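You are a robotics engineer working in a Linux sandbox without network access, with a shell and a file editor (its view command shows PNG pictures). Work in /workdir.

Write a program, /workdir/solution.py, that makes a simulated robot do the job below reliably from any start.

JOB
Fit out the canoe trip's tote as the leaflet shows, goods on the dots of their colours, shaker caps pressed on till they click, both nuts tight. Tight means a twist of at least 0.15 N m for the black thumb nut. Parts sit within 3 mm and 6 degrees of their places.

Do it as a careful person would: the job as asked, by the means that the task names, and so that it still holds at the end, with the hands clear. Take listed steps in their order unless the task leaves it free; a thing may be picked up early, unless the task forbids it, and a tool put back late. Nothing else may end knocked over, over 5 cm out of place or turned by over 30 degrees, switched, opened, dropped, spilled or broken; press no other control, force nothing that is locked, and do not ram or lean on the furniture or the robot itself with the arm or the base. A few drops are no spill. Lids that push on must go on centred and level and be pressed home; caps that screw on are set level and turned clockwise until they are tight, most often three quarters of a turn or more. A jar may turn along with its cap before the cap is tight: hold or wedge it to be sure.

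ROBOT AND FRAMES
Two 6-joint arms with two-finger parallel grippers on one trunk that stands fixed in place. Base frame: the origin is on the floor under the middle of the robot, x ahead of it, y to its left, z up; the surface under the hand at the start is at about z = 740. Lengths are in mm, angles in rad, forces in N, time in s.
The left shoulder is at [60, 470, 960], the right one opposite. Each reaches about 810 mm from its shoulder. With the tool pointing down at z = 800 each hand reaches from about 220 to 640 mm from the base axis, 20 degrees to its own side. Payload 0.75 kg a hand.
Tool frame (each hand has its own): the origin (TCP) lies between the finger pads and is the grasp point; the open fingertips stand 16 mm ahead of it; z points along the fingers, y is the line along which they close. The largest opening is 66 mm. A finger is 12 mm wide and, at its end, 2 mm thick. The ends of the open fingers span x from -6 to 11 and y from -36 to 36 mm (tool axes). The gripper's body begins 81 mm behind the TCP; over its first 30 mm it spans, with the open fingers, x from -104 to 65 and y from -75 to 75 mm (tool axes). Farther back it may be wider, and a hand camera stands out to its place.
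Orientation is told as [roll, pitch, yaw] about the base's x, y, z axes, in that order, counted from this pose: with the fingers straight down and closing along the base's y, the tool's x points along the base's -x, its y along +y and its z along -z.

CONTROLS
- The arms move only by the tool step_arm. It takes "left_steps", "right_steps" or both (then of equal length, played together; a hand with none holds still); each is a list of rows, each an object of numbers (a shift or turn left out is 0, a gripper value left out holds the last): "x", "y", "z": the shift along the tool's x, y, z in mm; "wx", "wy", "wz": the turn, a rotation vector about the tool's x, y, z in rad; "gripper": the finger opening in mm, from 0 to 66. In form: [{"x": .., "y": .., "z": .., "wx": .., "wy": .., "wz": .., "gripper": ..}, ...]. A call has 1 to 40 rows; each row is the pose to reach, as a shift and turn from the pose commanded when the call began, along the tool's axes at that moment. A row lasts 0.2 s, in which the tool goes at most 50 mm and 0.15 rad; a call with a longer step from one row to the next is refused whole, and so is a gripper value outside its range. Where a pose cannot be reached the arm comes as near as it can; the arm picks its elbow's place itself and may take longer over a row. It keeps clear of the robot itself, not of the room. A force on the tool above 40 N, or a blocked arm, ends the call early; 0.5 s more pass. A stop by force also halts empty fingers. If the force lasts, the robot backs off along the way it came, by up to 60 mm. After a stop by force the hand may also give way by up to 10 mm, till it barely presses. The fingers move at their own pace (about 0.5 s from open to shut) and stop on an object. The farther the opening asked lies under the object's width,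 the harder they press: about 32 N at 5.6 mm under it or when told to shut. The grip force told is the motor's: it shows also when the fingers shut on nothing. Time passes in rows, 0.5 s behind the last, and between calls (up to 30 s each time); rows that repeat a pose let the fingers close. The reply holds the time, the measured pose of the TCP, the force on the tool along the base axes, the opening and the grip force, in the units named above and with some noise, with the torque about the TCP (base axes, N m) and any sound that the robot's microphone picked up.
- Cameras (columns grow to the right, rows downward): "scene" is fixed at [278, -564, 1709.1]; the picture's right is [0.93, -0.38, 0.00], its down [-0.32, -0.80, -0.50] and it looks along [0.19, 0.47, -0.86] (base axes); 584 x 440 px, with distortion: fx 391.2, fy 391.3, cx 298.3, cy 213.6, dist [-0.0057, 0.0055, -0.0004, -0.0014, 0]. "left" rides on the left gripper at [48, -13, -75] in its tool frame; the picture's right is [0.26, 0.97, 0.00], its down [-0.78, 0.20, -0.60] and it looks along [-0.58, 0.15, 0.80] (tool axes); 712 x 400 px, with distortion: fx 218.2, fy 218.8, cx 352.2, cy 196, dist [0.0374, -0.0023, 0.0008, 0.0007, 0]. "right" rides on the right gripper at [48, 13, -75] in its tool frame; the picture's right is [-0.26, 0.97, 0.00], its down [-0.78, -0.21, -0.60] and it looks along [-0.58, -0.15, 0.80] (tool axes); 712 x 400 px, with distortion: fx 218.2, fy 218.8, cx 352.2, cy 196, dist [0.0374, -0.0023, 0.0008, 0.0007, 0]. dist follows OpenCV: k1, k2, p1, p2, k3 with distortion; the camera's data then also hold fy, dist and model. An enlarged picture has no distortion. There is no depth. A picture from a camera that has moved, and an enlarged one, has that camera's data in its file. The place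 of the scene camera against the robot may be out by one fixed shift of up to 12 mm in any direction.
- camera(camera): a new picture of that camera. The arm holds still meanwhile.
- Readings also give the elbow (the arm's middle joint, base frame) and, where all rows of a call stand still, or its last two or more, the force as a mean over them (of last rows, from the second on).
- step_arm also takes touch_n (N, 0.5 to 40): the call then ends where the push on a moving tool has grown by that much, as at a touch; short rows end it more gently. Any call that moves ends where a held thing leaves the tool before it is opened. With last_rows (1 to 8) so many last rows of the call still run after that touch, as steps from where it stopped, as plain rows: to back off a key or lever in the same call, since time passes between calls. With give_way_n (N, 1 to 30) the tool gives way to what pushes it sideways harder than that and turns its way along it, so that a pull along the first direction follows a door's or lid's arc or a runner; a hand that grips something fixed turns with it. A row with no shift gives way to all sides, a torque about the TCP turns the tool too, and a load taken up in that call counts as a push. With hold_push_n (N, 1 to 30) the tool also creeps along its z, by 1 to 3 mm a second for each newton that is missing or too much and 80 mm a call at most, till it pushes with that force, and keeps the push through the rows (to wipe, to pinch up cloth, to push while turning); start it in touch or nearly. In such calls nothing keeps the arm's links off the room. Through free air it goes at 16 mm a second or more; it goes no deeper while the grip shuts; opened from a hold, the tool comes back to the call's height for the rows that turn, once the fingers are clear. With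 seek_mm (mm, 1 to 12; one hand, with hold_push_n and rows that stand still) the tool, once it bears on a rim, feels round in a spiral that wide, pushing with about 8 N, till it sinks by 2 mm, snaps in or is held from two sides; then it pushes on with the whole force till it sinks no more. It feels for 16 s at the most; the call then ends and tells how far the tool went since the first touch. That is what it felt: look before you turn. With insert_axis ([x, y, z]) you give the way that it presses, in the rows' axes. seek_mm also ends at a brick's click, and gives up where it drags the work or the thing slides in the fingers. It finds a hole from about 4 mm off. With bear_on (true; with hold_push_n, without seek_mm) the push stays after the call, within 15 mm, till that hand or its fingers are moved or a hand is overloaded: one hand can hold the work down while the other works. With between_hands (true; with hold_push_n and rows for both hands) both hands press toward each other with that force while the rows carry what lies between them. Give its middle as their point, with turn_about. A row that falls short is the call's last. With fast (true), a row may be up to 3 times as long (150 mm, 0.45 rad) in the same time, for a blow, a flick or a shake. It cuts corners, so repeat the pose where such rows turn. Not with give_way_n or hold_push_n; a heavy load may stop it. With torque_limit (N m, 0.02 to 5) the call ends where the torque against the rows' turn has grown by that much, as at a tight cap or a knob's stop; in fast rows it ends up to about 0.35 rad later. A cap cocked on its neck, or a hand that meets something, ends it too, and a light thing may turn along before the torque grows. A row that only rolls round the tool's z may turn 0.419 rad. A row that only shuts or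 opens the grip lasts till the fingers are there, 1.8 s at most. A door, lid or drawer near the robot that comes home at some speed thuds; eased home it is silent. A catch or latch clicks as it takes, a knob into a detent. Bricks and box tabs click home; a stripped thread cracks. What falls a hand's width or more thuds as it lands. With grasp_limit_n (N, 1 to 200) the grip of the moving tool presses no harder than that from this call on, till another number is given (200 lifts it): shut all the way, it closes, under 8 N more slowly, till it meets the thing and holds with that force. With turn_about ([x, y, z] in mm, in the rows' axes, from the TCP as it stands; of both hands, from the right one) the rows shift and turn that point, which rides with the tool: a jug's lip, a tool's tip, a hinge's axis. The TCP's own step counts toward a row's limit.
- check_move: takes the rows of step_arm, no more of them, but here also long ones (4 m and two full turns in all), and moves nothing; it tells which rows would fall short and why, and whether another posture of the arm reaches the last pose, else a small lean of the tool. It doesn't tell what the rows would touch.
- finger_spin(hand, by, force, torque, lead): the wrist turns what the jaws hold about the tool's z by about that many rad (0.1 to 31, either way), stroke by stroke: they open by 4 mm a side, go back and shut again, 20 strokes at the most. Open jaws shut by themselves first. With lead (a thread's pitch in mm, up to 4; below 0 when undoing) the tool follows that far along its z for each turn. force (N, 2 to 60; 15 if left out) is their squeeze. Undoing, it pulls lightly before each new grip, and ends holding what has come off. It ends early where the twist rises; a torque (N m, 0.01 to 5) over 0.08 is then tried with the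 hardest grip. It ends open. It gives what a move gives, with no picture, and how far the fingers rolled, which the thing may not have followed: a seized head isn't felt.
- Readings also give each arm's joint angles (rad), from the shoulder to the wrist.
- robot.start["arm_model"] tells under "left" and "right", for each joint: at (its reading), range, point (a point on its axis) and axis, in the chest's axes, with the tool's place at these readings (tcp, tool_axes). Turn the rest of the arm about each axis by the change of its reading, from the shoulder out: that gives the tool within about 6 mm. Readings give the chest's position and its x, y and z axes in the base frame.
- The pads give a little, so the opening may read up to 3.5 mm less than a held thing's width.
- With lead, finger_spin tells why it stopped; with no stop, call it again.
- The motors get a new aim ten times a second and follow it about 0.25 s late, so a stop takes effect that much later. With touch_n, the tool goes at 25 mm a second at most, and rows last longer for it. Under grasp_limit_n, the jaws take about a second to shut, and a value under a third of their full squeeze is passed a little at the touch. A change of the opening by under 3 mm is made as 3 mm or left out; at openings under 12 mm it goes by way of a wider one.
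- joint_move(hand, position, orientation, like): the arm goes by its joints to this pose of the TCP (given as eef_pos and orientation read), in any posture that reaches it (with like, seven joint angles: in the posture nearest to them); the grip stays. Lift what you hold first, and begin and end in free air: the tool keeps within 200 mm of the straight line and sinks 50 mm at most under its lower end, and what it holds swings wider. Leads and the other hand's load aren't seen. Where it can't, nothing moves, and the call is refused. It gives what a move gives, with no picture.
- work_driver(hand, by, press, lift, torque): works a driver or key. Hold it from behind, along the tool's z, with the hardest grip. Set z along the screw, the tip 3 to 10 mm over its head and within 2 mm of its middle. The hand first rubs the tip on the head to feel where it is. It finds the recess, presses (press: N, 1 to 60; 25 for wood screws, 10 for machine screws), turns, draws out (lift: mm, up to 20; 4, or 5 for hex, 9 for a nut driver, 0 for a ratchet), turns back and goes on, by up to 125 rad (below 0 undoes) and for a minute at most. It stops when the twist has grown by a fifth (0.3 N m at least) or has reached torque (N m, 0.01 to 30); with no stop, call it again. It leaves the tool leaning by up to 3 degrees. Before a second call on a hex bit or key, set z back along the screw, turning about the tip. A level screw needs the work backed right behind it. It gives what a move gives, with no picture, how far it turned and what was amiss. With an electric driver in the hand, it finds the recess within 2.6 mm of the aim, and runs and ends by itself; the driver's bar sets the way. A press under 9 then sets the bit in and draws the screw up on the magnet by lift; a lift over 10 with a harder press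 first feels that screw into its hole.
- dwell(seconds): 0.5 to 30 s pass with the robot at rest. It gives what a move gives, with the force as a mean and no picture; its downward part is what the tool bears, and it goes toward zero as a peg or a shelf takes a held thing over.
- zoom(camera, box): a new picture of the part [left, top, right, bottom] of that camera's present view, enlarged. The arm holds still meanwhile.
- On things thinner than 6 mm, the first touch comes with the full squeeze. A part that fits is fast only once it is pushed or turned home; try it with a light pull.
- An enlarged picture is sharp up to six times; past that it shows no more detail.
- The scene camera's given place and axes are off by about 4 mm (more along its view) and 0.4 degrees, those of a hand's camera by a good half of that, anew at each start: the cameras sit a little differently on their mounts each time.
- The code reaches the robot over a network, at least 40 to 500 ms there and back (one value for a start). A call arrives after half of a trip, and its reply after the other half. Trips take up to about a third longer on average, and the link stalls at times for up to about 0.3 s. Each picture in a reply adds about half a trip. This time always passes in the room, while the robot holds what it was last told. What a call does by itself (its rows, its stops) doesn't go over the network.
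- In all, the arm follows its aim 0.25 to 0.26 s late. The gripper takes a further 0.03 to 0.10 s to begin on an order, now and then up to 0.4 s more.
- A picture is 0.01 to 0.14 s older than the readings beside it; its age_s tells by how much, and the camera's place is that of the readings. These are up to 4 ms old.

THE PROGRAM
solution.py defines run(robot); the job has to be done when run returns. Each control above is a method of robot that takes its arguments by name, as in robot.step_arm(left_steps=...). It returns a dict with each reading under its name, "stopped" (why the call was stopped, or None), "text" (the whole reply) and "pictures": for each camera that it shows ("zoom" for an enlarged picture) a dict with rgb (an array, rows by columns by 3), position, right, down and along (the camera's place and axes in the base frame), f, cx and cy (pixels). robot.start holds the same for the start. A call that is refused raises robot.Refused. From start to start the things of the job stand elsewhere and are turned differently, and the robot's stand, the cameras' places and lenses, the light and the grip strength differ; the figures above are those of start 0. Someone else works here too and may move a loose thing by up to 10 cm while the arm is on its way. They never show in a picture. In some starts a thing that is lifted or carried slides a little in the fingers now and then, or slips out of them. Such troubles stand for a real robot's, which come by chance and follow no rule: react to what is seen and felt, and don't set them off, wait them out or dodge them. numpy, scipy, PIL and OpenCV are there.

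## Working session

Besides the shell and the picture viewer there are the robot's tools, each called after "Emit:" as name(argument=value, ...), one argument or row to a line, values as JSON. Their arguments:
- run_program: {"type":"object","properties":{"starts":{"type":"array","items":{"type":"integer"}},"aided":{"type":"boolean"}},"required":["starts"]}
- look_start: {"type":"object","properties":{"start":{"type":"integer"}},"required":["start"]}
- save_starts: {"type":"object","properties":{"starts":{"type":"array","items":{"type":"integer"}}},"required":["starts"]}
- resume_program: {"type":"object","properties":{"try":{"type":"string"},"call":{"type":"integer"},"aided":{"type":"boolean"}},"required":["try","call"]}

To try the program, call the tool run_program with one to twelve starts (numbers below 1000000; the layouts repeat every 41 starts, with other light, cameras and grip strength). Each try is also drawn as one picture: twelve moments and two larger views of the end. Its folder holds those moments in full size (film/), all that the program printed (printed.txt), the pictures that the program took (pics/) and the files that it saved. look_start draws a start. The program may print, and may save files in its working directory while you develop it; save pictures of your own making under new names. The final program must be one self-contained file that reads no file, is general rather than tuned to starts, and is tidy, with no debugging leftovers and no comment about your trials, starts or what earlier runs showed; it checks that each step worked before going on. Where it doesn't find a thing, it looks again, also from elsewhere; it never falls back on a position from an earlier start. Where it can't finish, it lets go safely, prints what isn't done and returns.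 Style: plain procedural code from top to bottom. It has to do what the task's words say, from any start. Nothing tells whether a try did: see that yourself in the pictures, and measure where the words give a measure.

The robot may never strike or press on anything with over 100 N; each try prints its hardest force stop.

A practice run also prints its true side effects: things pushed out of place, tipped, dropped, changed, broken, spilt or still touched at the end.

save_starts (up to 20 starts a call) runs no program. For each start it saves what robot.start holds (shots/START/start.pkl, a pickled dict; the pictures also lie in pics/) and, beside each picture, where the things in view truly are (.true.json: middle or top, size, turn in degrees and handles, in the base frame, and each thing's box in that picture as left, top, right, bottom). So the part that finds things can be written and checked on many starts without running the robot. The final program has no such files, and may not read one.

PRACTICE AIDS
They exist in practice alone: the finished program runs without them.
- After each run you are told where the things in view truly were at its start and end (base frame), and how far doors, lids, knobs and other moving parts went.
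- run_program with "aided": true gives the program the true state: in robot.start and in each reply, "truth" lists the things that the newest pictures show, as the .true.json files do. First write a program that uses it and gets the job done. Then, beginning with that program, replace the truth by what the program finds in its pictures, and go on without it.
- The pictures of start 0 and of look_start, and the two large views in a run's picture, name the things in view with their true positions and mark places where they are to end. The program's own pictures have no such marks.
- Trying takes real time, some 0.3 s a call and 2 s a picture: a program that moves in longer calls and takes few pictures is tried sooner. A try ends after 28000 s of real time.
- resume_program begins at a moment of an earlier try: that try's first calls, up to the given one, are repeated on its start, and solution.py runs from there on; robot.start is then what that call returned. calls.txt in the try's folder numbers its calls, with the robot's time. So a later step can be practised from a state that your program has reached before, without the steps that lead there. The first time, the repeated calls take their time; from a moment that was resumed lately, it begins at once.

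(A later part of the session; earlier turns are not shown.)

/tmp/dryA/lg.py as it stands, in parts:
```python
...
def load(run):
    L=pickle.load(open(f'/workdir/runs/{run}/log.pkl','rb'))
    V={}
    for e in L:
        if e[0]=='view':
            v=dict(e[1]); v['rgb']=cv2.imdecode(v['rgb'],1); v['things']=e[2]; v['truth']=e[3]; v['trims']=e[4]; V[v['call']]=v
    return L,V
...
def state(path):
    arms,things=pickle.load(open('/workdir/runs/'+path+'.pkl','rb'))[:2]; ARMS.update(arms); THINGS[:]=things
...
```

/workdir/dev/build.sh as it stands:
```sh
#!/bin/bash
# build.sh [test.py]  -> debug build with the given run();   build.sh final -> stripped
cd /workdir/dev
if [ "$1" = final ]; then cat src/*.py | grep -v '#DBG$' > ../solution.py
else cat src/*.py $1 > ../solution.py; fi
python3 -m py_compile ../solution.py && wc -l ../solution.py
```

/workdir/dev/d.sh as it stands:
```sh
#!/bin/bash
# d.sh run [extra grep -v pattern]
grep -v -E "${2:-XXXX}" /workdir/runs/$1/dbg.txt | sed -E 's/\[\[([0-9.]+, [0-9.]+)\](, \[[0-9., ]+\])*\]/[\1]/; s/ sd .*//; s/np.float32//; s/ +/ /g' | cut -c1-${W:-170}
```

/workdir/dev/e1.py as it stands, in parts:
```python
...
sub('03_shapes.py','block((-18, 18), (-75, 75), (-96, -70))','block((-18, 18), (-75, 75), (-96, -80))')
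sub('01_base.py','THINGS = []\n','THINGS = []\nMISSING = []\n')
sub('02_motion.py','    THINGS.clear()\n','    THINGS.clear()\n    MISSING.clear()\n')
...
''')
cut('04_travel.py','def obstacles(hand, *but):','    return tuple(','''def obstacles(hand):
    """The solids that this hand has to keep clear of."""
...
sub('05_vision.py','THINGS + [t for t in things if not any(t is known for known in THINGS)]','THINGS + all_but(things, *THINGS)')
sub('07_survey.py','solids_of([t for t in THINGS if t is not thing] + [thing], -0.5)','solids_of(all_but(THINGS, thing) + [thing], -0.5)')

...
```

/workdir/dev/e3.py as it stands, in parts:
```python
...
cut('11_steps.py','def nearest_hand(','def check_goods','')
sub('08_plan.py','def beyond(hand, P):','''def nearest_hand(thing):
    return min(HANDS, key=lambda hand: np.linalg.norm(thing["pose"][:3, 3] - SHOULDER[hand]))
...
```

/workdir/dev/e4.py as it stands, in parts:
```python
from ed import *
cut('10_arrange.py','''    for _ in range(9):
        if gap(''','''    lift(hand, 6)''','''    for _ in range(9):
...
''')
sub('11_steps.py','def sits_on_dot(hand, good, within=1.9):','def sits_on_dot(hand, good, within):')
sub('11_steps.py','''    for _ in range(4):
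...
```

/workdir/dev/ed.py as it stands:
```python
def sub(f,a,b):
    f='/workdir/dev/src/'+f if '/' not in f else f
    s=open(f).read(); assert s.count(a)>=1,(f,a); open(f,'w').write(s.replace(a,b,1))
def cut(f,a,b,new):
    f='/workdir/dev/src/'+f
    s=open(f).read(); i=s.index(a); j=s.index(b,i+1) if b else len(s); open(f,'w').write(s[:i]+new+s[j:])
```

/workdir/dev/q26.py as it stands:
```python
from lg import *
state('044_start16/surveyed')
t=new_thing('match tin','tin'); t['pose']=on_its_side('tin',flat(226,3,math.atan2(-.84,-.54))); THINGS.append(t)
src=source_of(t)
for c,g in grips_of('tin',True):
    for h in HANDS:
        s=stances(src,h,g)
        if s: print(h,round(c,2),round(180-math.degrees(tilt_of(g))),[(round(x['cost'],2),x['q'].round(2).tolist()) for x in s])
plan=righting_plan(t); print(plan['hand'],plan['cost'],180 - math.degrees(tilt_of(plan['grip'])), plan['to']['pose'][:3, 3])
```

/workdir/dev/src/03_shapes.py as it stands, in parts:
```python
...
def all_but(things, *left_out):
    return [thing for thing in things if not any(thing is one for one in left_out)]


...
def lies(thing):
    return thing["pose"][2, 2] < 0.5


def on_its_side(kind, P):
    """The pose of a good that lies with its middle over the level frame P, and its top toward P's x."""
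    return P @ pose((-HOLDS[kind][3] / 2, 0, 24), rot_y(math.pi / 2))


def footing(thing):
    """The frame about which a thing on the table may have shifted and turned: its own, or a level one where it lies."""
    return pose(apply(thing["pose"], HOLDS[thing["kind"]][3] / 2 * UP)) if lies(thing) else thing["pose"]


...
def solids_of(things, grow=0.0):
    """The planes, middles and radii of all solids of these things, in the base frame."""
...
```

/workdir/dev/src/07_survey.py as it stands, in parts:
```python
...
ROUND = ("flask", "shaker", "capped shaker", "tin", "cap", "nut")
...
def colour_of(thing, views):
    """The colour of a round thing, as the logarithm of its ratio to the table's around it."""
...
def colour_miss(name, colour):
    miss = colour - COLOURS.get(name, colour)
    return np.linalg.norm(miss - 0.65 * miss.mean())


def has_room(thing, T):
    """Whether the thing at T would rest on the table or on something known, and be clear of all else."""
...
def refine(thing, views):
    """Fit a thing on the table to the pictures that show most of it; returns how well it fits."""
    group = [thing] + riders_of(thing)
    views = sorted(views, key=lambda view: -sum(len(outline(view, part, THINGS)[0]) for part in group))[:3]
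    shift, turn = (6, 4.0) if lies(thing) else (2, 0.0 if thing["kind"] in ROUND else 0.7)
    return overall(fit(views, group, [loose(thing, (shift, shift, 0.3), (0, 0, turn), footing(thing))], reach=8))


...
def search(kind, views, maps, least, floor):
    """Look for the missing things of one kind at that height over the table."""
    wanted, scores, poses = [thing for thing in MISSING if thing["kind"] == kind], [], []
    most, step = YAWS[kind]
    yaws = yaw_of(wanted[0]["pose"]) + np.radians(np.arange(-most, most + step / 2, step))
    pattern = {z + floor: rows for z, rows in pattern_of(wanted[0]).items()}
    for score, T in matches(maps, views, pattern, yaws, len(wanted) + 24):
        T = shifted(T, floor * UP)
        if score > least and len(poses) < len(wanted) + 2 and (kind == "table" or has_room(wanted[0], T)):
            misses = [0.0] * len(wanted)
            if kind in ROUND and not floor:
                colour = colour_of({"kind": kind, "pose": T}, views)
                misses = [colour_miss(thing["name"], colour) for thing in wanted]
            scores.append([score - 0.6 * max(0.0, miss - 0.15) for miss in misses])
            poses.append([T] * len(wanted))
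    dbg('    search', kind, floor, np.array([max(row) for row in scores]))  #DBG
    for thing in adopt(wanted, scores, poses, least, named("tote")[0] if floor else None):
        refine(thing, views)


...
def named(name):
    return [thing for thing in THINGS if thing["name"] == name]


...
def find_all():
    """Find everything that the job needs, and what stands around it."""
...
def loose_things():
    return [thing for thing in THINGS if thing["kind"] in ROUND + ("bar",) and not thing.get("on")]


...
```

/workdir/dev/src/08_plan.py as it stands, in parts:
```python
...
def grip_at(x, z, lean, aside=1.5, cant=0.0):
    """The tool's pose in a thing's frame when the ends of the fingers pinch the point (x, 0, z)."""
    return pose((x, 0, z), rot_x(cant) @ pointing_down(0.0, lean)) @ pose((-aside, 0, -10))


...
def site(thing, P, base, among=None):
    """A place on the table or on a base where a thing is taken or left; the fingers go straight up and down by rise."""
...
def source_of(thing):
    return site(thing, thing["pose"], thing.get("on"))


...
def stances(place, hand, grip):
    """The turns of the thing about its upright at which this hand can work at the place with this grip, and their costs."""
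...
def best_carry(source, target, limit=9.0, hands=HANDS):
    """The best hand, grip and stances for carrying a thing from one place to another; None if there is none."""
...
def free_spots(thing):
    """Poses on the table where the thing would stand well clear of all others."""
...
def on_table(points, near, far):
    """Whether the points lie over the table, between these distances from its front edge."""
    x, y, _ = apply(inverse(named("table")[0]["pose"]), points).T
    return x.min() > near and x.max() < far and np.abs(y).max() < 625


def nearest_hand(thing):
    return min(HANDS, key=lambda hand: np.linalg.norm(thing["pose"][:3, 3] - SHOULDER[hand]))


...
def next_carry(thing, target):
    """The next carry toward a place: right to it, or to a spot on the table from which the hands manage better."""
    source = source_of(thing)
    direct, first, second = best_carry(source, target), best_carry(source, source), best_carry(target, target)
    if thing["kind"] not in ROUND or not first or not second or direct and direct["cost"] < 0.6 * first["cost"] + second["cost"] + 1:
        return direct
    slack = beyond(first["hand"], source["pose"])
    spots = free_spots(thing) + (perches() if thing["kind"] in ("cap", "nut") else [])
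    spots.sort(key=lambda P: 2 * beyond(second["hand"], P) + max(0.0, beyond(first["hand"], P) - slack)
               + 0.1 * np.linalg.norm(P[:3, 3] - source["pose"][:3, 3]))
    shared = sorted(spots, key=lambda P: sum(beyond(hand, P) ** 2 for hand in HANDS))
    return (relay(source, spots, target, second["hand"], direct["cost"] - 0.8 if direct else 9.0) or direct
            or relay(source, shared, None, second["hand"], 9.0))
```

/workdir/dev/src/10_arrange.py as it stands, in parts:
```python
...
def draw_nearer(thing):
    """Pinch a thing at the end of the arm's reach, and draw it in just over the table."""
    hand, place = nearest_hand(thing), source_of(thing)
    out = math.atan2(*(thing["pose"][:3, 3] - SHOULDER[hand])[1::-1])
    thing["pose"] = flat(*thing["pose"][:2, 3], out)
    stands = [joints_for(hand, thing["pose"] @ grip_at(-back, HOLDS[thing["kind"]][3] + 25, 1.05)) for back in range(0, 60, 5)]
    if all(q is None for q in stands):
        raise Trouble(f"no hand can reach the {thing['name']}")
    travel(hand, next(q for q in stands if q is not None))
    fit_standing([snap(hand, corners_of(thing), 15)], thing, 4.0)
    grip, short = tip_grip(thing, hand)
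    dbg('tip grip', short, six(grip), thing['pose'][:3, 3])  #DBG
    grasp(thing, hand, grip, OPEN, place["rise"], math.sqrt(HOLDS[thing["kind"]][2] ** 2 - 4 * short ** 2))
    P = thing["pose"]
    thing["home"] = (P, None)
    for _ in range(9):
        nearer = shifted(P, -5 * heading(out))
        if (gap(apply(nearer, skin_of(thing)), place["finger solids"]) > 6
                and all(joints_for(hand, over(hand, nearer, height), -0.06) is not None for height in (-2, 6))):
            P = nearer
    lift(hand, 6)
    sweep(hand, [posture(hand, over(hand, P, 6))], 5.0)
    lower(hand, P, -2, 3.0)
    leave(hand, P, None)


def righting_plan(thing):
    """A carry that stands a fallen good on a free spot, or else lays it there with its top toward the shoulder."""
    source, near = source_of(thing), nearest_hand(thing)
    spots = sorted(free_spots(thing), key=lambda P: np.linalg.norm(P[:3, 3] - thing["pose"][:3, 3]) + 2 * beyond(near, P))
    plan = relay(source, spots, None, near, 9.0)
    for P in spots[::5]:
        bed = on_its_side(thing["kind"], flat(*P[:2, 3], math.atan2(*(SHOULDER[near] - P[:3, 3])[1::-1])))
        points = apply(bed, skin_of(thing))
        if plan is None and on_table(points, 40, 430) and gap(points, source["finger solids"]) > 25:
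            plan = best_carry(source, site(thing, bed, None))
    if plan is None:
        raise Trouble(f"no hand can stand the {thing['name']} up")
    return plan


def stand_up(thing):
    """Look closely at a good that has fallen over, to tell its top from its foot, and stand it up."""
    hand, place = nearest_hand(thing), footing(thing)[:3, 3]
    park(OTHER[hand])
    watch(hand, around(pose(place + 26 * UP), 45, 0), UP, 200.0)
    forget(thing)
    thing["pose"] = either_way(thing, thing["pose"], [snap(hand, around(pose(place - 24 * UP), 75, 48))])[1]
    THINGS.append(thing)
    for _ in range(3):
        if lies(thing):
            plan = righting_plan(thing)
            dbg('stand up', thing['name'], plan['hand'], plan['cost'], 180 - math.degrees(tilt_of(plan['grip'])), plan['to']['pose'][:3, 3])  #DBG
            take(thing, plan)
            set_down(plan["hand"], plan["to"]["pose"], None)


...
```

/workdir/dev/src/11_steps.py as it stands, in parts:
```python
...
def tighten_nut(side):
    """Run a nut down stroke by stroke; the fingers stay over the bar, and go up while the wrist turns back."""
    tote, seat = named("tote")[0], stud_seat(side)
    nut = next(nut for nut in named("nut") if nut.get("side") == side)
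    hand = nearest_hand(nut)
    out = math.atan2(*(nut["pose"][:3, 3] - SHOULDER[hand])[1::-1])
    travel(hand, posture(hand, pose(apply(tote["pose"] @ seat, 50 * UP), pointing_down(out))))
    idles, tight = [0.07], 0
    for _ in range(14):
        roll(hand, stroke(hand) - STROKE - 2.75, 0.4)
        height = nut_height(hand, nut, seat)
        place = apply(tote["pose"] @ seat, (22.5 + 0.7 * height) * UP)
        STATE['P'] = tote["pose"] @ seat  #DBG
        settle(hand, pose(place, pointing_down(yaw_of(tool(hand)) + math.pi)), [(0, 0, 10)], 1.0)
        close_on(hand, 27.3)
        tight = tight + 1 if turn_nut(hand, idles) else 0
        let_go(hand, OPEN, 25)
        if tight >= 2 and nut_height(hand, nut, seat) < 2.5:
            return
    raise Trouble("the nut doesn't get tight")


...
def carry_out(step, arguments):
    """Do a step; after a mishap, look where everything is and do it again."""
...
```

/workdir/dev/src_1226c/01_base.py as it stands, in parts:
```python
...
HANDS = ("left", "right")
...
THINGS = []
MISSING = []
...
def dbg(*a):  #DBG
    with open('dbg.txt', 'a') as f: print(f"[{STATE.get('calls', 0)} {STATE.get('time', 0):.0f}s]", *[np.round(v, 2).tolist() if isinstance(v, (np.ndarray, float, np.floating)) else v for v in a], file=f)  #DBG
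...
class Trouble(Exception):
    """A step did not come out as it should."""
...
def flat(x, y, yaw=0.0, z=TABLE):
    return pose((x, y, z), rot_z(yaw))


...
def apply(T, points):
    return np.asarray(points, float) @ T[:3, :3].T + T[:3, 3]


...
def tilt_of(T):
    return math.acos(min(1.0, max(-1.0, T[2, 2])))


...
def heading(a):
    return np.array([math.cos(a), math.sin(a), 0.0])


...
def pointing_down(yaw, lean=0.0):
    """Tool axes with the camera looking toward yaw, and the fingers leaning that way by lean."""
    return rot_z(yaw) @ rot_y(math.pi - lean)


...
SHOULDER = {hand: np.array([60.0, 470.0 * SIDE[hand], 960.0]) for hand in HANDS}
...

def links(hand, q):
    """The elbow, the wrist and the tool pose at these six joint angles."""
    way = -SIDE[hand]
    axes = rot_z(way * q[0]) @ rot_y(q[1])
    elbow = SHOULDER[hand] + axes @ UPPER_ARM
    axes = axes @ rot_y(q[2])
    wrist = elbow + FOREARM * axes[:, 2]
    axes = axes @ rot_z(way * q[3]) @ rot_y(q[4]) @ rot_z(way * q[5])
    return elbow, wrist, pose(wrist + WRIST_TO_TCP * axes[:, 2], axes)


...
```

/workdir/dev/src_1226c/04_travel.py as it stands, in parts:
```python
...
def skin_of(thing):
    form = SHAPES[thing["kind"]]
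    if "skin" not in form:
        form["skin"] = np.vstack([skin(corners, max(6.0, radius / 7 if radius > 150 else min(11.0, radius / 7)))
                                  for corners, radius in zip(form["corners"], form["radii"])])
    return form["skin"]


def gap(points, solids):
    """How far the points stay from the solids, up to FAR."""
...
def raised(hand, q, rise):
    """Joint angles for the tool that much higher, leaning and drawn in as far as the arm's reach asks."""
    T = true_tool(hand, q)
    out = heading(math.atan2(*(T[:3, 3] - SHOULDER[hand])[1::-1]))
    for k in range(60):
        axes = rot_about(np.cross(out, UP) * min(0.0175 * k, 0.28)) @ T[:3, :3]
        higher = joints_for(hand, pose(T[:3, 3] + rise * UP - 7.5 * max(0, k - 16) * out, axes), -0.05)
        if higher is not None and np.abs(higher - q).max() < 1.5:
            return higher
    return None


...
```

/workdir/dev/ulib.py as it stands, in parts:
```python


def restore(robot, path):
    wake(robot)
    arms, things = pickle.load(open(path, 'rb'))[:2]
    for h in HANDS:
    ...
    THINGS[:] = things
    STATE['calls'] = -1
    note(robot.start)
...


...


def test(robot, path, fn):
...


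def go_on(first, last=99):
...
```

```bash
cd /workdir/dev; W=190 ./d.sh 045_start16 "settle|lower|search|either way.*\[\[?-?0\.[0-4][0-9]*, -?0\.[0-4][0-9]*, -?0\.[0-4][0-9]*, -?0\.[0-4][0-9]*\]" | head -60
```

```text
[0 987s] TROUBLE test ['carry_out', 'step']
[0 987s] KEEP trouble-1
[42 1054s] either way chili shaker [0.79, 0.79, 0.2, 0.59] [453.56, -291.97]
[42 1054s] either way salt shaker [0.44, 0.76, 0.71, 0.48] [420.6, -239.81]
[42 1054s] either way match tin [0.55, 0.55, 0.43, 0.65] [225.83, 2.91]
[42 1054s] either way salt shaker [0.54, 0.55, 0.44, 0.49] [228.21, 7.91]
[42 1054s] either way match tin [0.55, 0.54, 0.6, 0.54] [576.71, -510.91]
[42 1054s] either way salt shaker [0.39, 0.61, 0.27, 0.58] [582.72, -509.55]
[42 1054s] either way pepper shaker [0.54, 0.75, 0.44, 0.76] [582.72, -509.55]
[42 1054s] either way chili shaker [-0.54, -0.4, -0.34, -0.25] [242.46, -549.68]
[44 1081s] either way chili shaker [0.74, 0.74, 0.4, 0.51] [452.45, -292.65]
[44 1081s] stand up chili shaker right 3.2 57.0 [561.66, -302.57, 740.0]
[46 1088s] fit chili shaker 0.66 353 moved [1.3, 0.5, 1.18, -0.27, 0.09, -0.0]
[49 1095s] gripped chili shaker 46.2 [-0.32, -0.61, 2.4, -0.09, 0.09, 0.25]
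[53 1107s] held chili shaker [0.77, 318.0] 0.0 slid [1.13, -0.07, 0.05, 0.35, 0.22, -0.55] base [1.13, -0.07, 0.05, 0.35, 0.22, -0.55]
[61 1124s] either way salt shaker [0.61, 0.61, 0.14, 0.53] [416.07, -229.93]
[61 1124s] stand up salt shaker right 2.4 48.0 [437.05, -152.24, 740.0]
[64 1134s] fit salt shaker 0.57 389 moved [-0.45, 0.47, 1.0, 0.22, 0.0, 0.0]
[67 1142s] gripped salt shaker 46.2 [1.0, 0.02, 1.62, 0.28, -0.03, -0.33]
[70 1151s] held salt shaker [0.68, 362.0] 0.0 slid [-0.37, 0.04, 1.37, 0.48, -0.12, 0.53] base [-0.37, 0.04, 1.37, 0.48, -0.12, 0.53]
[77 1169s] either way match tin [0.61, 0.59, 0.41, 0.41] [225.45, 2.78]
[77 1169s] stand up match tin left 1.32 114.0 [407.77, 616.37, 764.0]
[80 1178s] fit match tin 0.64 266 moved [-2.82, 0.05, 0.7, -0.36, -0.06, 0.0]
[87 1194s] gripped match tin 45.1 [-0.85, 0.74, 1.21, -0.15, 0.05, -0.0]
[91 1207s] held match tin [0.77, 185.0] 0.0 slid [1.39, -0.1, -2.49, 0.05, 1.27, -0.15] base [1.39, -0.1, -2.49, 0.05, 1.27, -0.15]
[96 1219s] stand up match tin left 0.0 90.0 [457.66, 641.64, 764.0]
[98 1221s] fit match tin 0.56 267 moved [-0.69, 0.0, -1.35, -0.28, 0.06, -0.0]
[103 1233s] gripped match tin 45.1 [0.5, 0.61, 0.57, 0.09, -0.16, 0.03]
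[106 1237s] held match tin [0.74, 235.0] 0.0 slid [0.33, -0.06, -1.46, -0.0, 1.17, -0.04] base [0.33, -0.06, -1.46, -0.0, 1.17, -0.04]
[110 1246s] stand up match tin left 0.0 90.0 [508.48, 639.48, 764.0]
[112 1247s] fit match tin 0.56 269 moved [-0.56, 0.12, -0.47, 0.13, 0.08, 0.0]
[117 1259s] gripped match tin 45.1 [1.0, 0.33, 2.06, 0.08, -0.13, 0.0]
[120 1263s] held match tin [0.74, 236.0] 0.0 slid [0.66, -0.07, -1.43, -0.0, 1.01, 0.07] base [0.66, -0.07, -1.43, -0.0, 1.01, 0.07]
[129 1285s] either way pepper shaker [0.66, 0.66, 0.43, 0.58] [591.58, -506.13]
[129 1285s] stand up pepper shaker right 1.76 42.0 [611.4, -402.69, 740.0]
[132 1297s] fit pepper shaker 0.67 342 moved [1.62, -0.42, -0.16, -0.05, 0.04, 0.0]
[136 1307s] gripped pepper shaker 46.2 [-0.34, 0.73, 0.48, 0.12, 0.29, 0.07]
[140 1322s] held pepper shaker [0.72, 324.0] 0.0 slid [0.82, -0.02, -0.96, -0.09, -0.16, 0.08] base [0.82, -0.02, -0.96, -0.09, -0.16, 0.08]
[145 1334s] KEEP k8
[145 1334s] TROUBLE no hand can bring the match tin to its place ['carry_out', 'put_good', 'fetch', 'make_way']
[145 1334s] KEEP trouble144
[189 1406s] plan match tin right 0.0 0.0 True [262.5, 23.21, 740.0]
[191 1422s] fit match tin 0.05 294 moved [-3.03, 0.19, -0.12, 0.01, -0.04, -0.0]
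[191 1422s] TROUBLE the match tin isn't where it was ['carry_out', 'put_good', 'fetch', 'take', 'grasp', 'fit_standing']
[191 1422s] KEEP trouble190
[235 1493s] plan match tin right 0.0 0.0 True [262.5, 23.21, 740.0]
[237 1507s] fit match tin 0.06 293 moved [-1.81, -0.41, -0.03, 0.03, -0.04, -0.0]
[237 1507s] TROUBLE the match tin isn't where it was ['carry_out', 'put_good', 'fetch', 'take', 'grasp', 'fit_standing']
[237 1507s] KEEP trouble236
[281 1578s] plan match tin right 0.0 0.0 True [262.5, 23.21, 740.0]
[283 1592s] fit match tin 0.03 306 moved [-3.17, -1.53, 0.17, -0.02, 0.0, -0.0]
[283 1592s] TROUBLE the match tin isn't where it was ['carry_out', 'put_good', 'fetch', 'take', 'grasp', 'fit_standing']
[283 1592s] KEEP trouble282
[327 1664s] plan match tin right 0.0 0.0 True [262.5, 23.21, 740.0]
[329 1678s] fit match tin 0.05 299 moved [-3.54, -0.9, -0.09, -0.01, -0.01, -0.0]
[329 1678s] TROUBLE the match tin isn't where it was ['carry_out', 'put_good', 'fetch', 'take', 'grasp', 'fit_standing']
[329 1678s] KEEP trouble328
[373 1750s] plan match tin right 0.0 0.0 True [262.5, 23.21, 740.0]
[375 1764s] fit match tin 0.05 298 moved [-4.92, 0.32, -0.05, 0.02, -0.05, -0.0]
[375 1764s] TROUBLE the match tin isn't where it was ['carry_out', 'put_good', 'fetch', 'take', 'grasp', 'fit_standing']
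```

```bash
cd /workdir/dev; W=190 ./d.sh 045_start16 "settle|lower" | grep "^\[189"; cat > q27.py <<'E'
from lg import *
state('045_start16/trouble190'); t=named('match tin')[0]; print(t['pose'][:3,3],t.get('on') is not None)
L,V=load('045_start16'); vs=[V[c] for c in sorted(V) if 145<c<=189]
for t in loose_things()+[t]: print(t['name'],round(refine(t,vs),2),end='; ')
E
python3 q27.py; cat /tmp/dryA/out.txt | tail -n +16 | cut -c1-220
```

```text
[189 1406s] search bar 0.0 [0.7099999785423279]
[189 1406s] search shaker 0.0 [0.75, 0.6499999761581421, 0.6399999856948853, 0.5600000023841858]
[189 1406s] search tin 0.0 []
[189 1406s] search tin 9.0 []
[189 1406s] search cap 0.0 [0.77, 0.76, 0.75, 0.73, 0.46, 0.41]
[189 1406s] search nut 0.0 [0.6899999976158142, 0.6299999952316284]
[189 1406s] either way match tin [0.31, 0.25, 0.37, 0.38] [469.96, 605.63]
[189 1406s] either way match tin [0.24, 0.24, 0.22, 0.17] [462.18, 555.24]
[189 1406s] either way match tin [0.25, 0.17, 0.18, 0.18] [481.81, 651.54]
[189 1406s] either way match tin [0.19, 0.14, 0.03, 0.17] [244.71, 629.82]
[189 1406s] either way match tin [0.14, 0.14, 0.21, 0.19] [259.64, 653.43]
[189 1406s] either way match tin [-0.11, 0.13, 0.23, 0.08] [241.54, -546.39]
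[189 1406s] either way match tin [0.06, 0.06, 0.08, 0.07] [250.14, 129.16]
[189 1406s] search tin 0.0 [0.45]
[189 1406s] plan match tin right 0.0 0.0 True [262.5, 23.21, 740.0]
[ 280.01741868 -294.83164365  740.        ] False
bar 0.86; salt shaker 0.72; chili shaker 0.7; pepper shaker 0.69; cinnamon shaker 0.76; cap 0.82; cap 0.78; cap 0.76; cap 0.74; nut 0.91; nut 0.84; match tin 0.2; match tin 0.19; 35 ok | tote ([352.0, 90.0], 102, 2.5) aside 1 tip 0 relays 6 worst (1.3, 'oil flask') 192s (158, "the tote's place")
36 ok | tote ([353.0, 90.0], 102, 2.5) aside 1 tip 0 relays 7 worst (1.3, 'soap flask') 146s (117, "the tote's place")
37 ok | tote ([346.0, 90.0], 102, 2.6) aside 1 tip 0 relays 5 worst (1.3, 'cap') 136s (93, "the tote's place")
38 ok | tote ([383.0, 30.0], -78, 2.0) aside 1 tip 0 relays 2 worst (1.1, 'pepper shaker') 46s (22, "the tote's place")
39 ok | tote ([415.0, 72.0], -79, 1.6) aside 0 tip 0 relays 3 worst (1.5, 'pepper shaker') 44s (21, "the tote's place")
```

```bash
cd /workdir/dev; python3 - <<'E'
from ed import *
cut('07_survey.py','''        if score > least and len(poses) < len(wanted) + 2''','''    dbg('    search', kind''','''        if score <= least or len(poses) >= len(wanted) + 2 or kind != "table" and not has_room(wanted[0], T):
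            continue
        trial, misses = {"kind": kind, "pose": T}, [0.0] * len(wanted)
        if kind in ROUND and refine(trial, views) < 0.3:
            continue
        if kind in ROUND and not floor:
            colour = colour_of(trial, views)
            misses = [colour_miss(thing["name"], colour) for thing in wanted]
        scores.append([score - 0.6 * max(0.0, miss - 0.15) for miss in misses])
        poses.append([T] * len(wanted))
''')
cut('10_arrange.py','def righting_plan(','def stand_up(','''def righting_plan(thing):
    """A carry that stands a fallen good on a free spot, or else lays it there with its top toward the shoulder."""
    source, hand = source_of(thing), nearest_hand(thing)
    spots = sorted((P for P in free_spots(thing) if abs(P[1, 3]) < 500 and on_table([P[:3, 3]], 80, 430)),
                   key=lambda P: np.linalg.norm(P[:3, 3] - thing["pose"][:3, 3]))[::3]
    beds = [on_its_side(thing["kind"], flat(*P[:2, 3], math.atan2(*(SHOULDER[hand] - P[:3, 3])[1::-1]))) for P in spots]
    for P in spots + [bed for bed in beds if gap(apply(bed, skin_of(thing)), source["finger solids"]) > 25]:
        plan = best_carry(source, site(thing, P, None), 4.5)
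        if plan:
            return plan
    raise Trouble(f"no hand can stand the {thing['name']} up")


''')
E
./build.sh ulib.py; cat >> q26.py <<'E'
t['pose']=plan['to']['pose']; plan=righting_plan(t); print(plan['hand'],plan['cost'],180 - math.degrees(tilt_of(plan['grip'])), plan['to']['pose'][:3, 3])
E
python3 q26.py | tail -2 | cut -c1-200; cat > q28.py <<'E'
from lg import *
import glob
S.dbg=lambda *a:None
for s in sorted(glob.glob('/workdir/runs/0[34][39]_start*/k0.pkl')):
    s=s.split('/')[3]
    L,V=load(s); state(s+'/k0'); k0=pickle.load(open(f'/workdir/runs/{s}/k0.pkl','rb'))[2]
    vs=[V[c] for c in sorted(V) if c<=k0][-20:]
    old=list(THINGS); sh=min((round(refine(t,vs),2),t['name']) for t in loose_things())
    THINGS[:]=named('tote'); MISSING.clear(); S.survey_views=lambda a:vs
    try: find_all()
    except Trouble as e: print(e)
    print(s,sh,max(min(np.linalg.norm(t['pose'][:3,3]-u['pose'][:3,3]) for u in named(t['name'])) for t in old).round(1),flush=True)
E
timeout 560 python3 q28.py
```

```text
2463 ../solution.py
right 0.779277983122291 102.0 [ 487.82576813 -192.20547036  764.        ]
right 0.13976360581772163 89.99999999999999 [ 551.86013839 -151.62590231  764.        ]
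039_start1 (np.float64(0.66), 'cinnamon shaker') 0.2
039_start10 (np.float64(0.67), 'cinnamon shaker') 0.2
039_start11 (np.float64(0.63), 'chili shaker') 0.2
039_start12 (np.float64(0.67), 'syrup flask') 0.3
039_start14 (np.float64(0.63), 'salt shaker') 0.5
039_start2 (np.float64(0.56), 'pepper shaker') 2.0
039_start5 (np.float64(0.71), 'cinnamon shaker') 0.4
039_start7 (np.float64(0.6), 'chili shaker') 0.4
039_start8 (np.float64(0.61), 'pepper shaker') 0.3
039_start9 (np.float64(0.71), 'pepper shaker') 0.4
043_start0 (np.float64(0.61), 'cinnamon shaker') 0.3
043_start13 (np.float64(0.65), 'cinnamon shaker') 0.2
043_start15 (np.float64(0.49), 'cinnamon shaker') 0.9
043_start16 (np.float64(0.66), 'pepper shaker') 0.5
043_start17 (np.float64(0.49), 'pepper shaker') 0.4
043_start18 (np.float64(0.63), 'cinnamon shaker') 0.2
043_start19 (np.float64(0.5), 'cap') 1.6
043_start3 (np.float64(0.64), 'pepper shaker') 0.3
043_start4 (np.float64(0.7), 'cinnamon shaker') 0.2
043_start6 (np.float64(0.68), 'cinnamon shaker') 0.3
```

```bash
cd /workdir/dev; python3 - <<'E'
from ed import *
sub('10_arrange.py','''    source, hand = source_of(thing), nearest_hand(thing)
    spots = sorted((P for P in free_spots(thing) if abs''','''    source = source_of(thing)
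    spots = sorted((P for P in free_spots(thing) if abs''')
sub('10_arrange.py','''    beds = [on_its_side(thing["kind"], flat(*P[:2, 3], math.atan2(*(SHOULDER[hand] - P[:3, 3])[1::-1]))) for P in spots]
''','''    beds = [on_its_side(thing["kind"], flat(*P[:2, 3], outward(nearest_hand(P), P) + math.pi)) for P in spots]
''')
sub('08_plan.py','''def nearest_hand(thing):
    return min(HANDS, key=lambda hand: np.linalg.norm(thing["pose"][:3, 3] - SHOULDER[hand]))
''','''def nearest_hand(P):
    return "left" if P[1, 3] > 0 else "right"
''')
sub('01_base.py','''def links(hand, q):''','''def outward(hand, P):
    """The direction from a hand's shoulder to a place, seen from above."""
    return math.atan2(P[1, 3] - SHOULDER[hand][1], P[0, 3] - SHOULDER[hand][0])


def links(hand, q):''')
sub('04_travel.py','heading(math.atan2(*(T[:3, 3] - SHOULDER[hand])[1::-1]))','heading(outward(hand, T))')
sub('10_arrange.py','out = math.atan2(*(thing["pose"][:3, 3] - SHOULDER[hand])[1::-1])','out = outward(hand, thing["pose"])')
sub('11_steps.py','''    out = math.atan2(*(nut["pose"][:3, 3] - SHOULDER[hand])[1::-1])
''','')
sub('11_steps.py','pointing_down(out))','pointing_down(outward(hand, nut["pose"])))')
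import re,glob
for f in glob.glob('src/*.py'):
    s=open(f).read(); t=re.sub(r'nearest_hand\((thing|good|nut)\)',r'nearest_hand(\1["pose"])',s)
    if t!=s: open(f,'w').write(t)
E
grep -n "nearest_hand" src/*.py; ./build.sh ulib.py; python3 q26.py | tail -2 | cut -c1-200; cat > q29.py <<'E'
from dry3 import *
import dry3
ok=0;n=0
for seed in range(int(sys.argv[1]),int(sys.argv[2])):
    r=np.random.default_rng(seed)
    state(sorted(glob.glob(f'/workdir/runs/0[34][39]_start{seed%20}/k6.pkl'))[-1][14:-4])
    t=named(['salt shaker','match tin','oil flask'][seed%3])[0]
    while True:
        t['pose']=on_its_side(t['kind'],flat(r.uniform(230,650),r.uniform(-500,100),r.uniform(-3.14,3.14)))
        if on_table([footing(t)[:3,3]],10,600) and gap(apply(t['pose'],skin_of(t)),solids_of(all_but(THINGS,t,*named('table'))))>3: break
    p=footing(t)[:2,3].round(); d=t['pose'][:2,2].round(1); S.either_way=lambda t,T,v:(1,T); log=[]; S.dbg=lambda *a: a[0]=='stand up' and log.append((a[2],round(float(a[3]),1),round(a[4]))); t0=time.time()
    g=round(gap(apply(t['pose'],skin_of(t)),solids_of(all_but(THINGS,t,*named('table')))))
    try: stand_up(t); res='ok' if not lies(t) else 'STILL'
    except Trouble as e: res=str(e)
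    print(seed,p,d,g,res,log,'%.0fs'%(time.time()-t0),flush=True)
E
timeout 550 python3 q29.py 0 30
```

```text
src/08_plan.py:130:def nearest_hand(P):
src/10_arrange.py:177:    hand, place = nearest_hand(thing["pose"]), source_of(thing)
src/10_arrange.py:206:    beds = [on_its_side(thing["kind"], flat(*P[:2, 3], outward(nearest_hand(P), P) + math.pi)) for P in spots]
src/10_arrange.py:216:    hand, place = nearest_hand(thing["pose"]), footing(thing)[:3, 3]
src/11_steps.py:125:        hand = nearest_hand(good["pose"])
src/11_steps.py:222:    hand = nearest_hand(nut["pose"])
2467 ../solution.py
left 0.69 114 [(np.float64(0.58), [1.05, 0.63, 1.72, 0.55, 0.72, 1.58])]
left 0.69 114 [(np.float64(0.56), [1.06, 0.63, 1.72, 0.55, 0.72, -1.55])]
0 [ 498. -338.] [-1.  -0.3] 10 ok [('right', 0.3, 102), ('right', 0.0, 90), ('right', 4.0, 63)] 1s
1 [ 578. -254.] [1.  0.3] 5 no hand can stand the match tin up [] 0s
2 [ 309. -467.] [ 0.2 -1. ] 30 ok [('right', 1.8, 42)] 1s
3 [ 475. -444.] [ 0.9 -0.4] 9 no hand can stand the salt shaker up [] 1s
4 [ 626. -193.] [-1.   0.2] 16 ok [('right', 0.5, 78), ('right', 4.3, 66)] 1s
5 [568. -15.] [1.  0.1] 6 no hand can stand the oil flask up [] 0s
6 [ 560. -471.] [-0.3 -1. ] 8 ok [('right', 1.7, 42)] 0s
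7 [ 297. -132.] [-1.  -0.3] 7 ok [('right', 4.4, 66)] 1s
8 [ 293. -277.] [ 0.2 -1. ] 10 ok [('right', 1.9, 42)] 1s
9 [ 596. -328.] [0.8 0.6] 14 STILL [('right', 1.5, 84), ('right', 0.1, 78), ('right', 0.1, 78)] 1s
10 [632.  -5.] [ 0.5 -0.9] 4 no hand can stand the match tin up [] 0s
11 [ 284. -200.] [0.8 0.6] 29 STILL [('right', 0.6, 102), ('right', 0.0, 90), ('right', 0.0, 90)] 1s
12 [ 590. -498.] [1.  0.3] 30 STILL [('right', 0.4, 90), ('right', 0.0, 90), ('right', 0.0, 90)] 1s
13 [ 488. -498.] [-0.8  0.5] 22 ok [('right', 0.0, 90), ('right', 0.0, 90), ('right', 3.8, 66)] 1s
14 [550. -70.] [ 1.  -0.2] 8 no hand can stand the oil flask up [] 0s
15 [ 249. -157.] [-0.6 -0.8] 30 STILL [('right', 1.0, 72), ('right', 0.1, 78), ('right', 0.1, 78)] 1s
16 [ 468. -242.] [-0.8 -0.6] 4 ok [('right', 0.2, 84), ('right', 4.4, 66)] 1s
17 [ 585. -403.] [0.9 0.4] 13 ok [('right', 0.4, 96), ('right', 0.0, 90), ('right', 3.1, 60)] 1s
18 [ 501. -154.] [ 1.  -0.2] 16 ok [('right', 0.3, 90), ('right', 3.5, 63)] 1s
19 [ 558. -177.] [ 0.4 -0.9] 9 STILL [('right', 0.5, 90), ('right', 0.0, 90), ('right', 0.0, 90)] 1s
20 [569. -12.] [-1. -0.] 26 ok [('right', 2.7, 48)] 0s
21 [ 558. -136.] [0.3 1. ] 10 STILL [('right', 0.3, 96), ('right', 0.0, 90), ('right', 0.0, 90)] 1s
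22 [ 384. -380.] [-0.8 -0.5] 9 STILL [('right', 0.2, 84), ('right', 0.0, 90), ('right', 0.0, 90)] 1s
23 [ 521. -115.] [-0.7 -0.7] 8 ok [('right', 0.8, 72), ('right', 3.7, 60)] 1s
24 [ 443. -161.] [0.9 0.4] 30 STILL [('right', 1.0, 96), ('right', 0.0, 90), ('right', 0.0, 90)] 8s
25 [ 298. -500.] [-0.2 -1. ] 30 ok [('right', 1.8, 42)] 0s
26 [615. -63.] [-0.9  0.4] 30 no hand can stand the oil flask up [] 0s
27 [ 234. -381.] [ 0.3 -1. ] 30 ok [('right', 1.9, 42)] 0s
28 [598.  71.] [1.  0.2] 30 no hand can stand the match tin up [] 1s
29 [643.  17.] [0.7 0.7] 30 no hand can stand the oil flask up [] 1sTraceback (most recent call last):
  File "/workdir/dev/q26.py", line 9, in <module>
    plan=righting_plan(t); print(plan['hand'],plan['cost'],180 - math.degrees(tilt_of(plan['grip'])), plan['to']['pose'][:3, 3])
  File "/workdir/solution.py", line 2093, in righting_plan
    raise Trouble(f"no hand can stand the {thing['name']} up")
solution.Trouble: no hand can stand the match tin up
```

```bash
cd /workdir/dev; python3 - <<'E'
from ed import *
cut('10_arrange.py','def righting_plan(','def stand_up(','''def righting_plan(thing):
    """A carry that stands a fallen good on a free spot, or else lays it on one from which that can be done."""
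    source = source_of(thing)
    spots = sorted((P for P in free_spots(thing) if abs(P[1, 3]) < 500 and on_table([P[:3, 3]], 80, 430)),
                   key=lambda P: np.linalg.norm(P[:3, 3] - thing["pose"][:3, 3]))[::2]
    for P in spots:
        plan = best_carry(source, site(thing, P, None), 4.5)
        if plan:
            return plan
    for P in spots:
        hand = nearest_hand(P)
        for turn in (-2.0, 2.0, -1.4, 1.4):
            bed = site(thing, on_its_side(thing["kind"], flat(*P[:2, 3], outward(hand, P) + turn)), None)
            if (gap(apply(bed["pose"], skin_of(thing)), source["finger solids"]) > 25
                    and any(stances(bed, hand, grip_at(0, 66, lean)) for lean in (-0.8, 0.8))):
                plan = best_carry(source, bed)
                if plan:
                    return plan
    raise Trouble(f"no hand can stand the {thing['name']} up")


''')
E
./build.sh ulib.py; python3 q26.py | tail -2 | cut -c1-200; timeout 550 python3 q29.py 0 40
```

```text
2475 ../solution.py
right 0.7538986569806329 102.0 [ 503.39598176 -105.73164444  764.        ]
right 1.889373403118615 42.0 [ 512.17825071 -102.43696801  740.        ]
0 [ 498. -338.] [-1.  -0.3] 10 ok [('right', 0.6, 84), ('right', 2.3, 48)] 1s
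1 [ 578. -254.] [1.  0.3] 5 no hand can stand the match tin up [] 1s
2 [ 309. -467.] [ 0.2 -1. ] 30 ok [('right', 1.8, 42)] 1s
3 [ 475. -444.] [ 0.9 -0.4] 9 ok [('right', 1.3, 108), ('right', 1.8, 42)] 1s
4 [ 626. -193.] [-1.   0.2] 16 ok [('right', 0.7, 78), ('right', 1.8, 42)] 1s
5 [568. -15.] [1.  0.1] 6 no hand can stand the oil flask up [] 1s
6 [ 560. -471.] [-0.3 -1. ] 8 ok [('right', 1.7, 42)] 0s
7 [ 297. -132.] [-1.  -0.3] 7 ok [('right', 4.3, 66)] 1s
8 [ 293. -277.] [ 0.2 -1. ] 10 ok [('right', 1.9, 42)] 1s
9 [ 596. -328.] [0.8 0.6] 14 ok [('right', 1.3, 90), ('right', 1.8, 42)] 1s
10 [632.  -5.] [ 0.5 -0.9] 4 no hand can stand the match tin up [] 1s
11 [ 284. -200.] [0.8 0.6] 29 ok [('right', 0.5, 102), ('right', 1.7, 42)] 1s
12 [ 590. -498.] [1.  0.3] 30 ok [('right', 0.2, 90), ('right', 1.8, 42)] 1s
13 [ 488. -498.] [-0.8  0.5] 22 ok [('right', 0.1, 90), ('right', 1.7, 42)] 1s
14 [550. -70.] [ 1.  -0.2] 8 ok [('right', 1.1, 114), ('right', 1.7, 42)] 1s
15 [ 249. -157.] [-0.6 -0.8] 30 ok [('right', 0.2, 96), ('right', 1.8, 42)] 1s
16 [ 468. -242.] [-0.8 -0.6] 4 ok [('right', 0.3, 84), ('right', 1.9, 42)] 1s
17 [ 585. -403.] [0.9 0.4] 13 ok [('right', 0.8, 96), ('right', 1.8, 42)] 1s
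18 [ 501. -154.] [ 1.  -0.2] 16 ok [('right', 0.3, 90), ('right', 2.1, 42)] 1s
19 [ 558. -177.] [ 0.4 -0.9] 9 ok [('right', 0.5, 90), ('right', 1.8, 42)] 1s
20 [569. -12.] [-1. -0.] 26 ok [('right', 2.7, 48)] 0s
21 [ 558. -136.] [0.3 1. ] 10 ok [('right', 0.4, 96), ('right', 2.0, 42)] 1s
22 [ 384. -380.] [-0.8 -0.5] 9 ok [('right', 0.3, 84), ('right', 1.8, 42)] 1s
23 [ 521. -115.] [-0.7 -0.7] 8 ok [('right', 0.4, 78), ('right', 1.9, 42)] 1s
24 [ 443. -161.] [0.9 0.4] 30 ok [('right', 0.9, 96), ('right', 1.8, 42)] 10s
25 [ 298. -500.] [-0.2 -1. ] 30 ok [('right', 1.8, 42)] 1s
26 [615. -63.] [-0.9  0.4] 30 no hand can stand the oil flask up [] 1s
27 [ 234. -381.] [ 0.3 -1. ] 30 ok [('right', 1.9, 42)] 0s
28 [598.  71.] [1.  0.2] 30 ok [('left', 2.1, 126), ('left', 2.0, 42)] 1s
29 [643.  17.] [0.7 0.7] 30 no hand can stand the oil flask up [] 1s
30 [ 329. -243.] [-0.8 -0.5] 14 ok [('right', 0.1, 90), ('right', 1.8, 42)] 1s
31 [ 252. -394.] [-1.   0.1] 17 no hand can stand the match tin up [] 2s
32 [636. -97.] [-0.5  0.9] 16 no hand can stand the oil flask up [] 1s
33 [ 337. -147.] [ 0.6 -0.8] 23 ok [('right', 0.1, 90), ('right', 1.8, 42)] 2s
34 [600.  40.] [1.  0.1] 30 no hand can stand the match tin up [] 1s
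35 [ 248. -483.] [0.9 0.5] 30 ok [('right', 1.8, 42)] 1s
36 [506.  61.] [-0.2 -1. ] 5 no hand can stand the salt shaker up [] 1s
37 [ 525. -309.] [ 1.  -0.3] 10 the right hand finds no clear way [('right', 4.0, 63)] 1s
38 [ 581. -202.] [ 0.9 -0.4] 30 ok [('right', 0.5, 90), ('right', 2.5, 48)] 1s
39 [ 563. -429.] [-0.6  0.8] 30 ok [('right', 2.1, 48)] 0s
```

```bash
cd /workdir/dev; cat > u51.py <<'E'

def go():
    first = [True]
    def step():
        if first: first.clear(); raise Trouble('test')
    carry_out(step, ())
    go_on(8, 9)
def run(robot): test(robot,'/workdir/runs/043_start16/trouble380.pkl', go)
E
./build.sh "ulib.py u51.py"; cat /tmp/dryA/out.txt | tail -n +21 | cut -c1-220
```

```text
2483 ../solution.py
40 ok | tote ([351.0, 30.0], -90, 2.0) aside 1 tip 0 relays 1 worst (1.4, 'oil flask') 32s (17, "the tote's place")
41 ok | tote ([356.0, 50.0], 90, 2.8) aside 1 tip 0 relays 3 worst (1.4, 'cinnamon shaker') 58s (30, "the tote's place")
42 ok | tote ([352.0, 50.0], -78, 2.0) aside 1 tip 0 relays 3 worst (1.0, 'salt shaker') 68s (46, "the tote's place")
43 ok | tote ([406.0, 30.0], -90, 2.4) aside 1 tip 0 relays 4 worst (1.4, 'oil flask') 35s (9, 'starting the right nut')
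44 ok | tote ([424.0, 50.0], -114, 2.0) aside 0 tip 0 relays 4 worst (1.0, 'syrup flask') 56s (32, "the tote's place")
45 ok | tote ([362.0, 90.0], -78, 1.9) aside 1 tip 0 relays 2 worst (1.6, 'salt shaker') 73s (51, "the tote's place")
46 ok | tote ([409.0, 50.0], -90, 2.4) aside 1 tip 0 relays 3 worst (1.7, 'chili shaker') 35s (11, "the tote's place")
47 ok | tote ([399.0, 64.0], -82, 1.8) aside 1 tip 0 relays 3 worst (1.4, 'cap') 66s (40, "the tote's place")
```

Emit:
resume_program(
  try="043_start16",
  call=381,
)

```text
start 16: the program ran to its end; ended at 1268 s after 191 calls; force stops 0; side effects: none; picture: runs/046_start16/film.png
truly, at the start (base frame, mm): plywood tote middle [496.0, 66.0, 828.0], turned 91.0 degrees; long divider middle [420.0, 270.0, 778.0], turned 0.0 degrees; short divider middle [420.0, 310.0, 778.0], turned 0.0 degrees; short divider middle [420.0, 350.0, 778.0], turned 0.0 degrees; short divider middle [420.0, 390.0, 778.0], turned 0.0 degrees; salt shaker middle [383.0, -248.0, 782.0], turned -172.0 degrees; pepper shaker middle [628.0, -429.0, 782.0], turned -26.0 degrees; cinnamon shaker middle [705.0, -302.0, 782.0], turned -104.0 degrees; chili shaker middle [544.0, -161.0, 782.0], turned -99.0 degrees; oil flask middle [408.0, -335.0, 797.0], turned -77.0 degrees; syrup flask middle [541.0, -245.0, 797.0], turned -129.0 degrees; soap flask middle [522.0, -334.0, 797.0], turned -94.0 degrees; match tin middle [695.0, -226.0, 787.0], turned -10.0 degrees; carrying bar middle [313.0, 16.0, 748.0], turned 92.0 degrees; shaker cap middle [282.0, -251.0, 747.0], turned -110.0 degrees; shaker cap middle [276.0, -341.0, 747.0], turned -133.0 degrees
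truly, at the end (base frame, mm): plywood tote middle [382.0, 72.0, 828.0], turned 103.0 degrees; long divider middle [382.0, 71.0, 779.0], turned -78.0 degrees; short divider middle [396.0, 7.0, 779.0], turned 13.0 degrees; short divider middle [382.0, 72.0, 779.0], turned 13.0 degrees; short divider middle [368.0, 136.0, 779.0], turned 13.0 degrees; salt shaker middle [383.0, -248.0, 782.0], turned -172.0 degrees; pepper shaker middle [420.0, 47.0, 791.0], turned 76.0 degrees; cinnamon shaker middle [705.0, -302.0, 782.0], turned -104.0 degrees; chili shaker middle [544.0, -161.0, 782.0], turned -99.0 degrees; oil flask middle [372.0, -32.0, 806.0], turned -24.0 degrees; syrup flask middle [357.0, 33.0, 806.0], turned -105.0 degrees; soap flask middle [342.0, 97.0, 806.0], turned -31.0 degrees; match tin middle [328.0, 161.0, 796.0], turned 128.0 degrees; carrying bar middle [404.0, 524.0, 748.0], turned -180.0 degrees; shaker cap middle [282.0, -251.0, 747.0], turned -110.0 degrees; shaker cap middle [276.0, -341.0, 747.0], turned -133.0 degrees
Mishap: test.
Mishap: the right hand met something.
```

```bash
cd /workdir/dev; W=190 ./d.sh 046_start16 "search|either way.*\[\[?-?0\.[0-4][0-9]*, -?0\.[0-4][0-9]*, -?0\.[0-4][0-9]*, -?0\.[0-4][0-9]*\]" | head -50
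```

```text
[0 844s] TROUBLE test ['carry_out', 'step']
[0 844s] KEEP trouble-1
[45 919s] either way match tin [0.53, 0.52, 0.42, 0.62] [226.46, 4.26]
[47 933s] either way match tin [0.71, 0.67, 0.35, 0.48] [226.56, 4.05]
[47 933s] stand up match tin right 0.73 102.0 [343.72, -187.32, 764.0]
[50 944s] fit match tin 0.59 239 moved [-1.39, 0.84, -0.21, -0.52, 0.04, 0.0]
[52 948s] !! right ["right hand out of reach, approached as far as the arm can: row 6 (row 6: the arm would meet the robot's body; short by 5.0 mm and 0.0 rad)"]
[52 948s] TROUBLE the right hand met something ['carry_out', 'stand_up', 'take', 'grasp', 'settle']
[52 948s] KEEP trouble51
[96 1022s] either way match tin [0.55, 0.55, 0.44, 0.65] [225.99, 2.82]
[98 1036s] either way match tin [0.68, 0.68, 0.53, 0.52] [225.49, 2.66]
[98 1036s] stand up match tin right 0.74 102.0 [343.72, -187.32, 764.0]
[101 1047s] fit match tin 0.56 240 moved [-0.83, 0.9, -0.69, -0.61, -0.0, 0.0]
[106 1058s] settle right 4 0.7 [-0.24]
[107 1061s] gripped match tin 45.1 [0.64, -0.97, 0.49, 0.07, 0.17, -0.02]
[111 1073s] held match tin [0.84, 173.0] 0.0 slid [2.3, 0.06, 0.51, -0.0, 1.29, 0.01] base [2.3, 0.06, 0.51, -0.0, 1.29, 0.01]
[113 1079s] settle right 2 0.42 [0.74]
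[114 1081s] lower -3 [-0.77, -0.34, -0.79, -0.19, 0.08, 0.04] [-2.0, -2.6, 8.0]
[116 1084s] stand up match tin right 1.85 42.0 [336.99, -176.99, 740.0]
[118 1089s] fit match tin 0.7 304 moved [-1.32, -0.58, -0.57, 0.01, 0.02, -0.0]
[122 1098s] settle right 3 0.37 [1.72]
[123 1100s] gripped match tin 45.1 [-0.26, 0.19, -0.96, -0.39, 0.02, -0.17]
[126 1110s] held match tin [0.88, 215.0] 0.0 slid [-0.13, 0.07, 0.62, -0.13, -0.33, -0.12] base [-0.13, 0.07, 0.62, -0.13, -0.33, -0.12]
[127 1113s] settle right 1 0.14 [-1.0]
[128 1115s] lower -3 [-0.07, 0.85, 0.14, 0.24, 0.36, -0.5] [-1.3, -0.9, 6.9]
[130 1119s] KEEP k8
[130 1119s] plan match tin right 0.0 0.0 True [262.5, 23.21, 740.0]
[132 1125s] fit match tin 0.64 303 moved [-0.64, 0.2, -0.19, -0.11, -0.01, 0.0]
[135 1132s] settle right 2 0.66 [-0.39]
[136 1135s] gripped match tin 45.1 [0.07, -0.94, 0.71, -0.3, 0.02, -0.01]
[139 1143s] held match tin [0.78, 323.0] 0.0 slid [0.52, 0.1, -0.14, 0.01, -0.07, 0.0] base [0.52, 0.1, -0.14, 0.01, -0.07, 0.0]
[141 1148s] settle right 2 0.9 [0.08]
[142 1150s] lower -3 [0.7, 0.11, -0.22, -0.1, -0.28, -0.45] [1.7, -1.5, 6.8]
[144 1155s] plan match tin left 0.11 0.0 False [335.4, 158.09, 749.41]
[147 1164s] fit match tin 0.59 296 moved [0.45, -0.04, 0.3, 0.09, -0.03, 0.0]
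[152 1176s] settle left 4 0.68 [-1.21]
[153 1178s] gripped match tin 45.5 [-0.19, 0.51, 1.39, 0.09, -0.02, 0.12]
[156 1185s] held match tin [0.78, 267.0] 0.81 slid [0.51, -0.05, -0.28, 0.16, -0.08, -0.0] base [0.01, -0.6, 0.01, -0.12, 0.05, 0.06]
[162 1199s] settle left 4 0.59 [-0.95]
[163 1200s] lower -2.5 [0.12, -0.14, 0.94, -0.1, -0.15, 0.1] [-2.9, 1.1, 8.6]
[167 1206s] fit tote 0.75 1314 moved [0.05, -0.15, 0.2, 0.01, 0.14, 0.01]
[167 1206s] rider match tin 0.6 [-0.09, 0.06, 0.26]
[167 1206s] on dot match tin 0.22
[167 1206s] KEEP k9
[167 1206s] plan pepper shaker right 0.99 18.0 False [428.49, 42.97, 749.27]
[170 1216s] fit pepper shaker 0.7 307 moved [-0.26, 0.32, 0.44, -0.0, 0.03, 0.0]
[172 1221s] settle right 1 0.13 [1.19]
[173 1223s] gripped pepper shaker 47.0 [-0.45, 0.25, -0.01, 0.07, 0.05, 0.11]
[176 1233s] held pepper shaker [0.78, 287.0] 0.82 slid [-0.02, 0.11, 0.84, -0.1, 0.98, -0.03] base [-0.34, 1.03, -0.1, -0.18, -0.02, -0.08]
[183 1250s] settle right 5 0.27 [-0.67]
```

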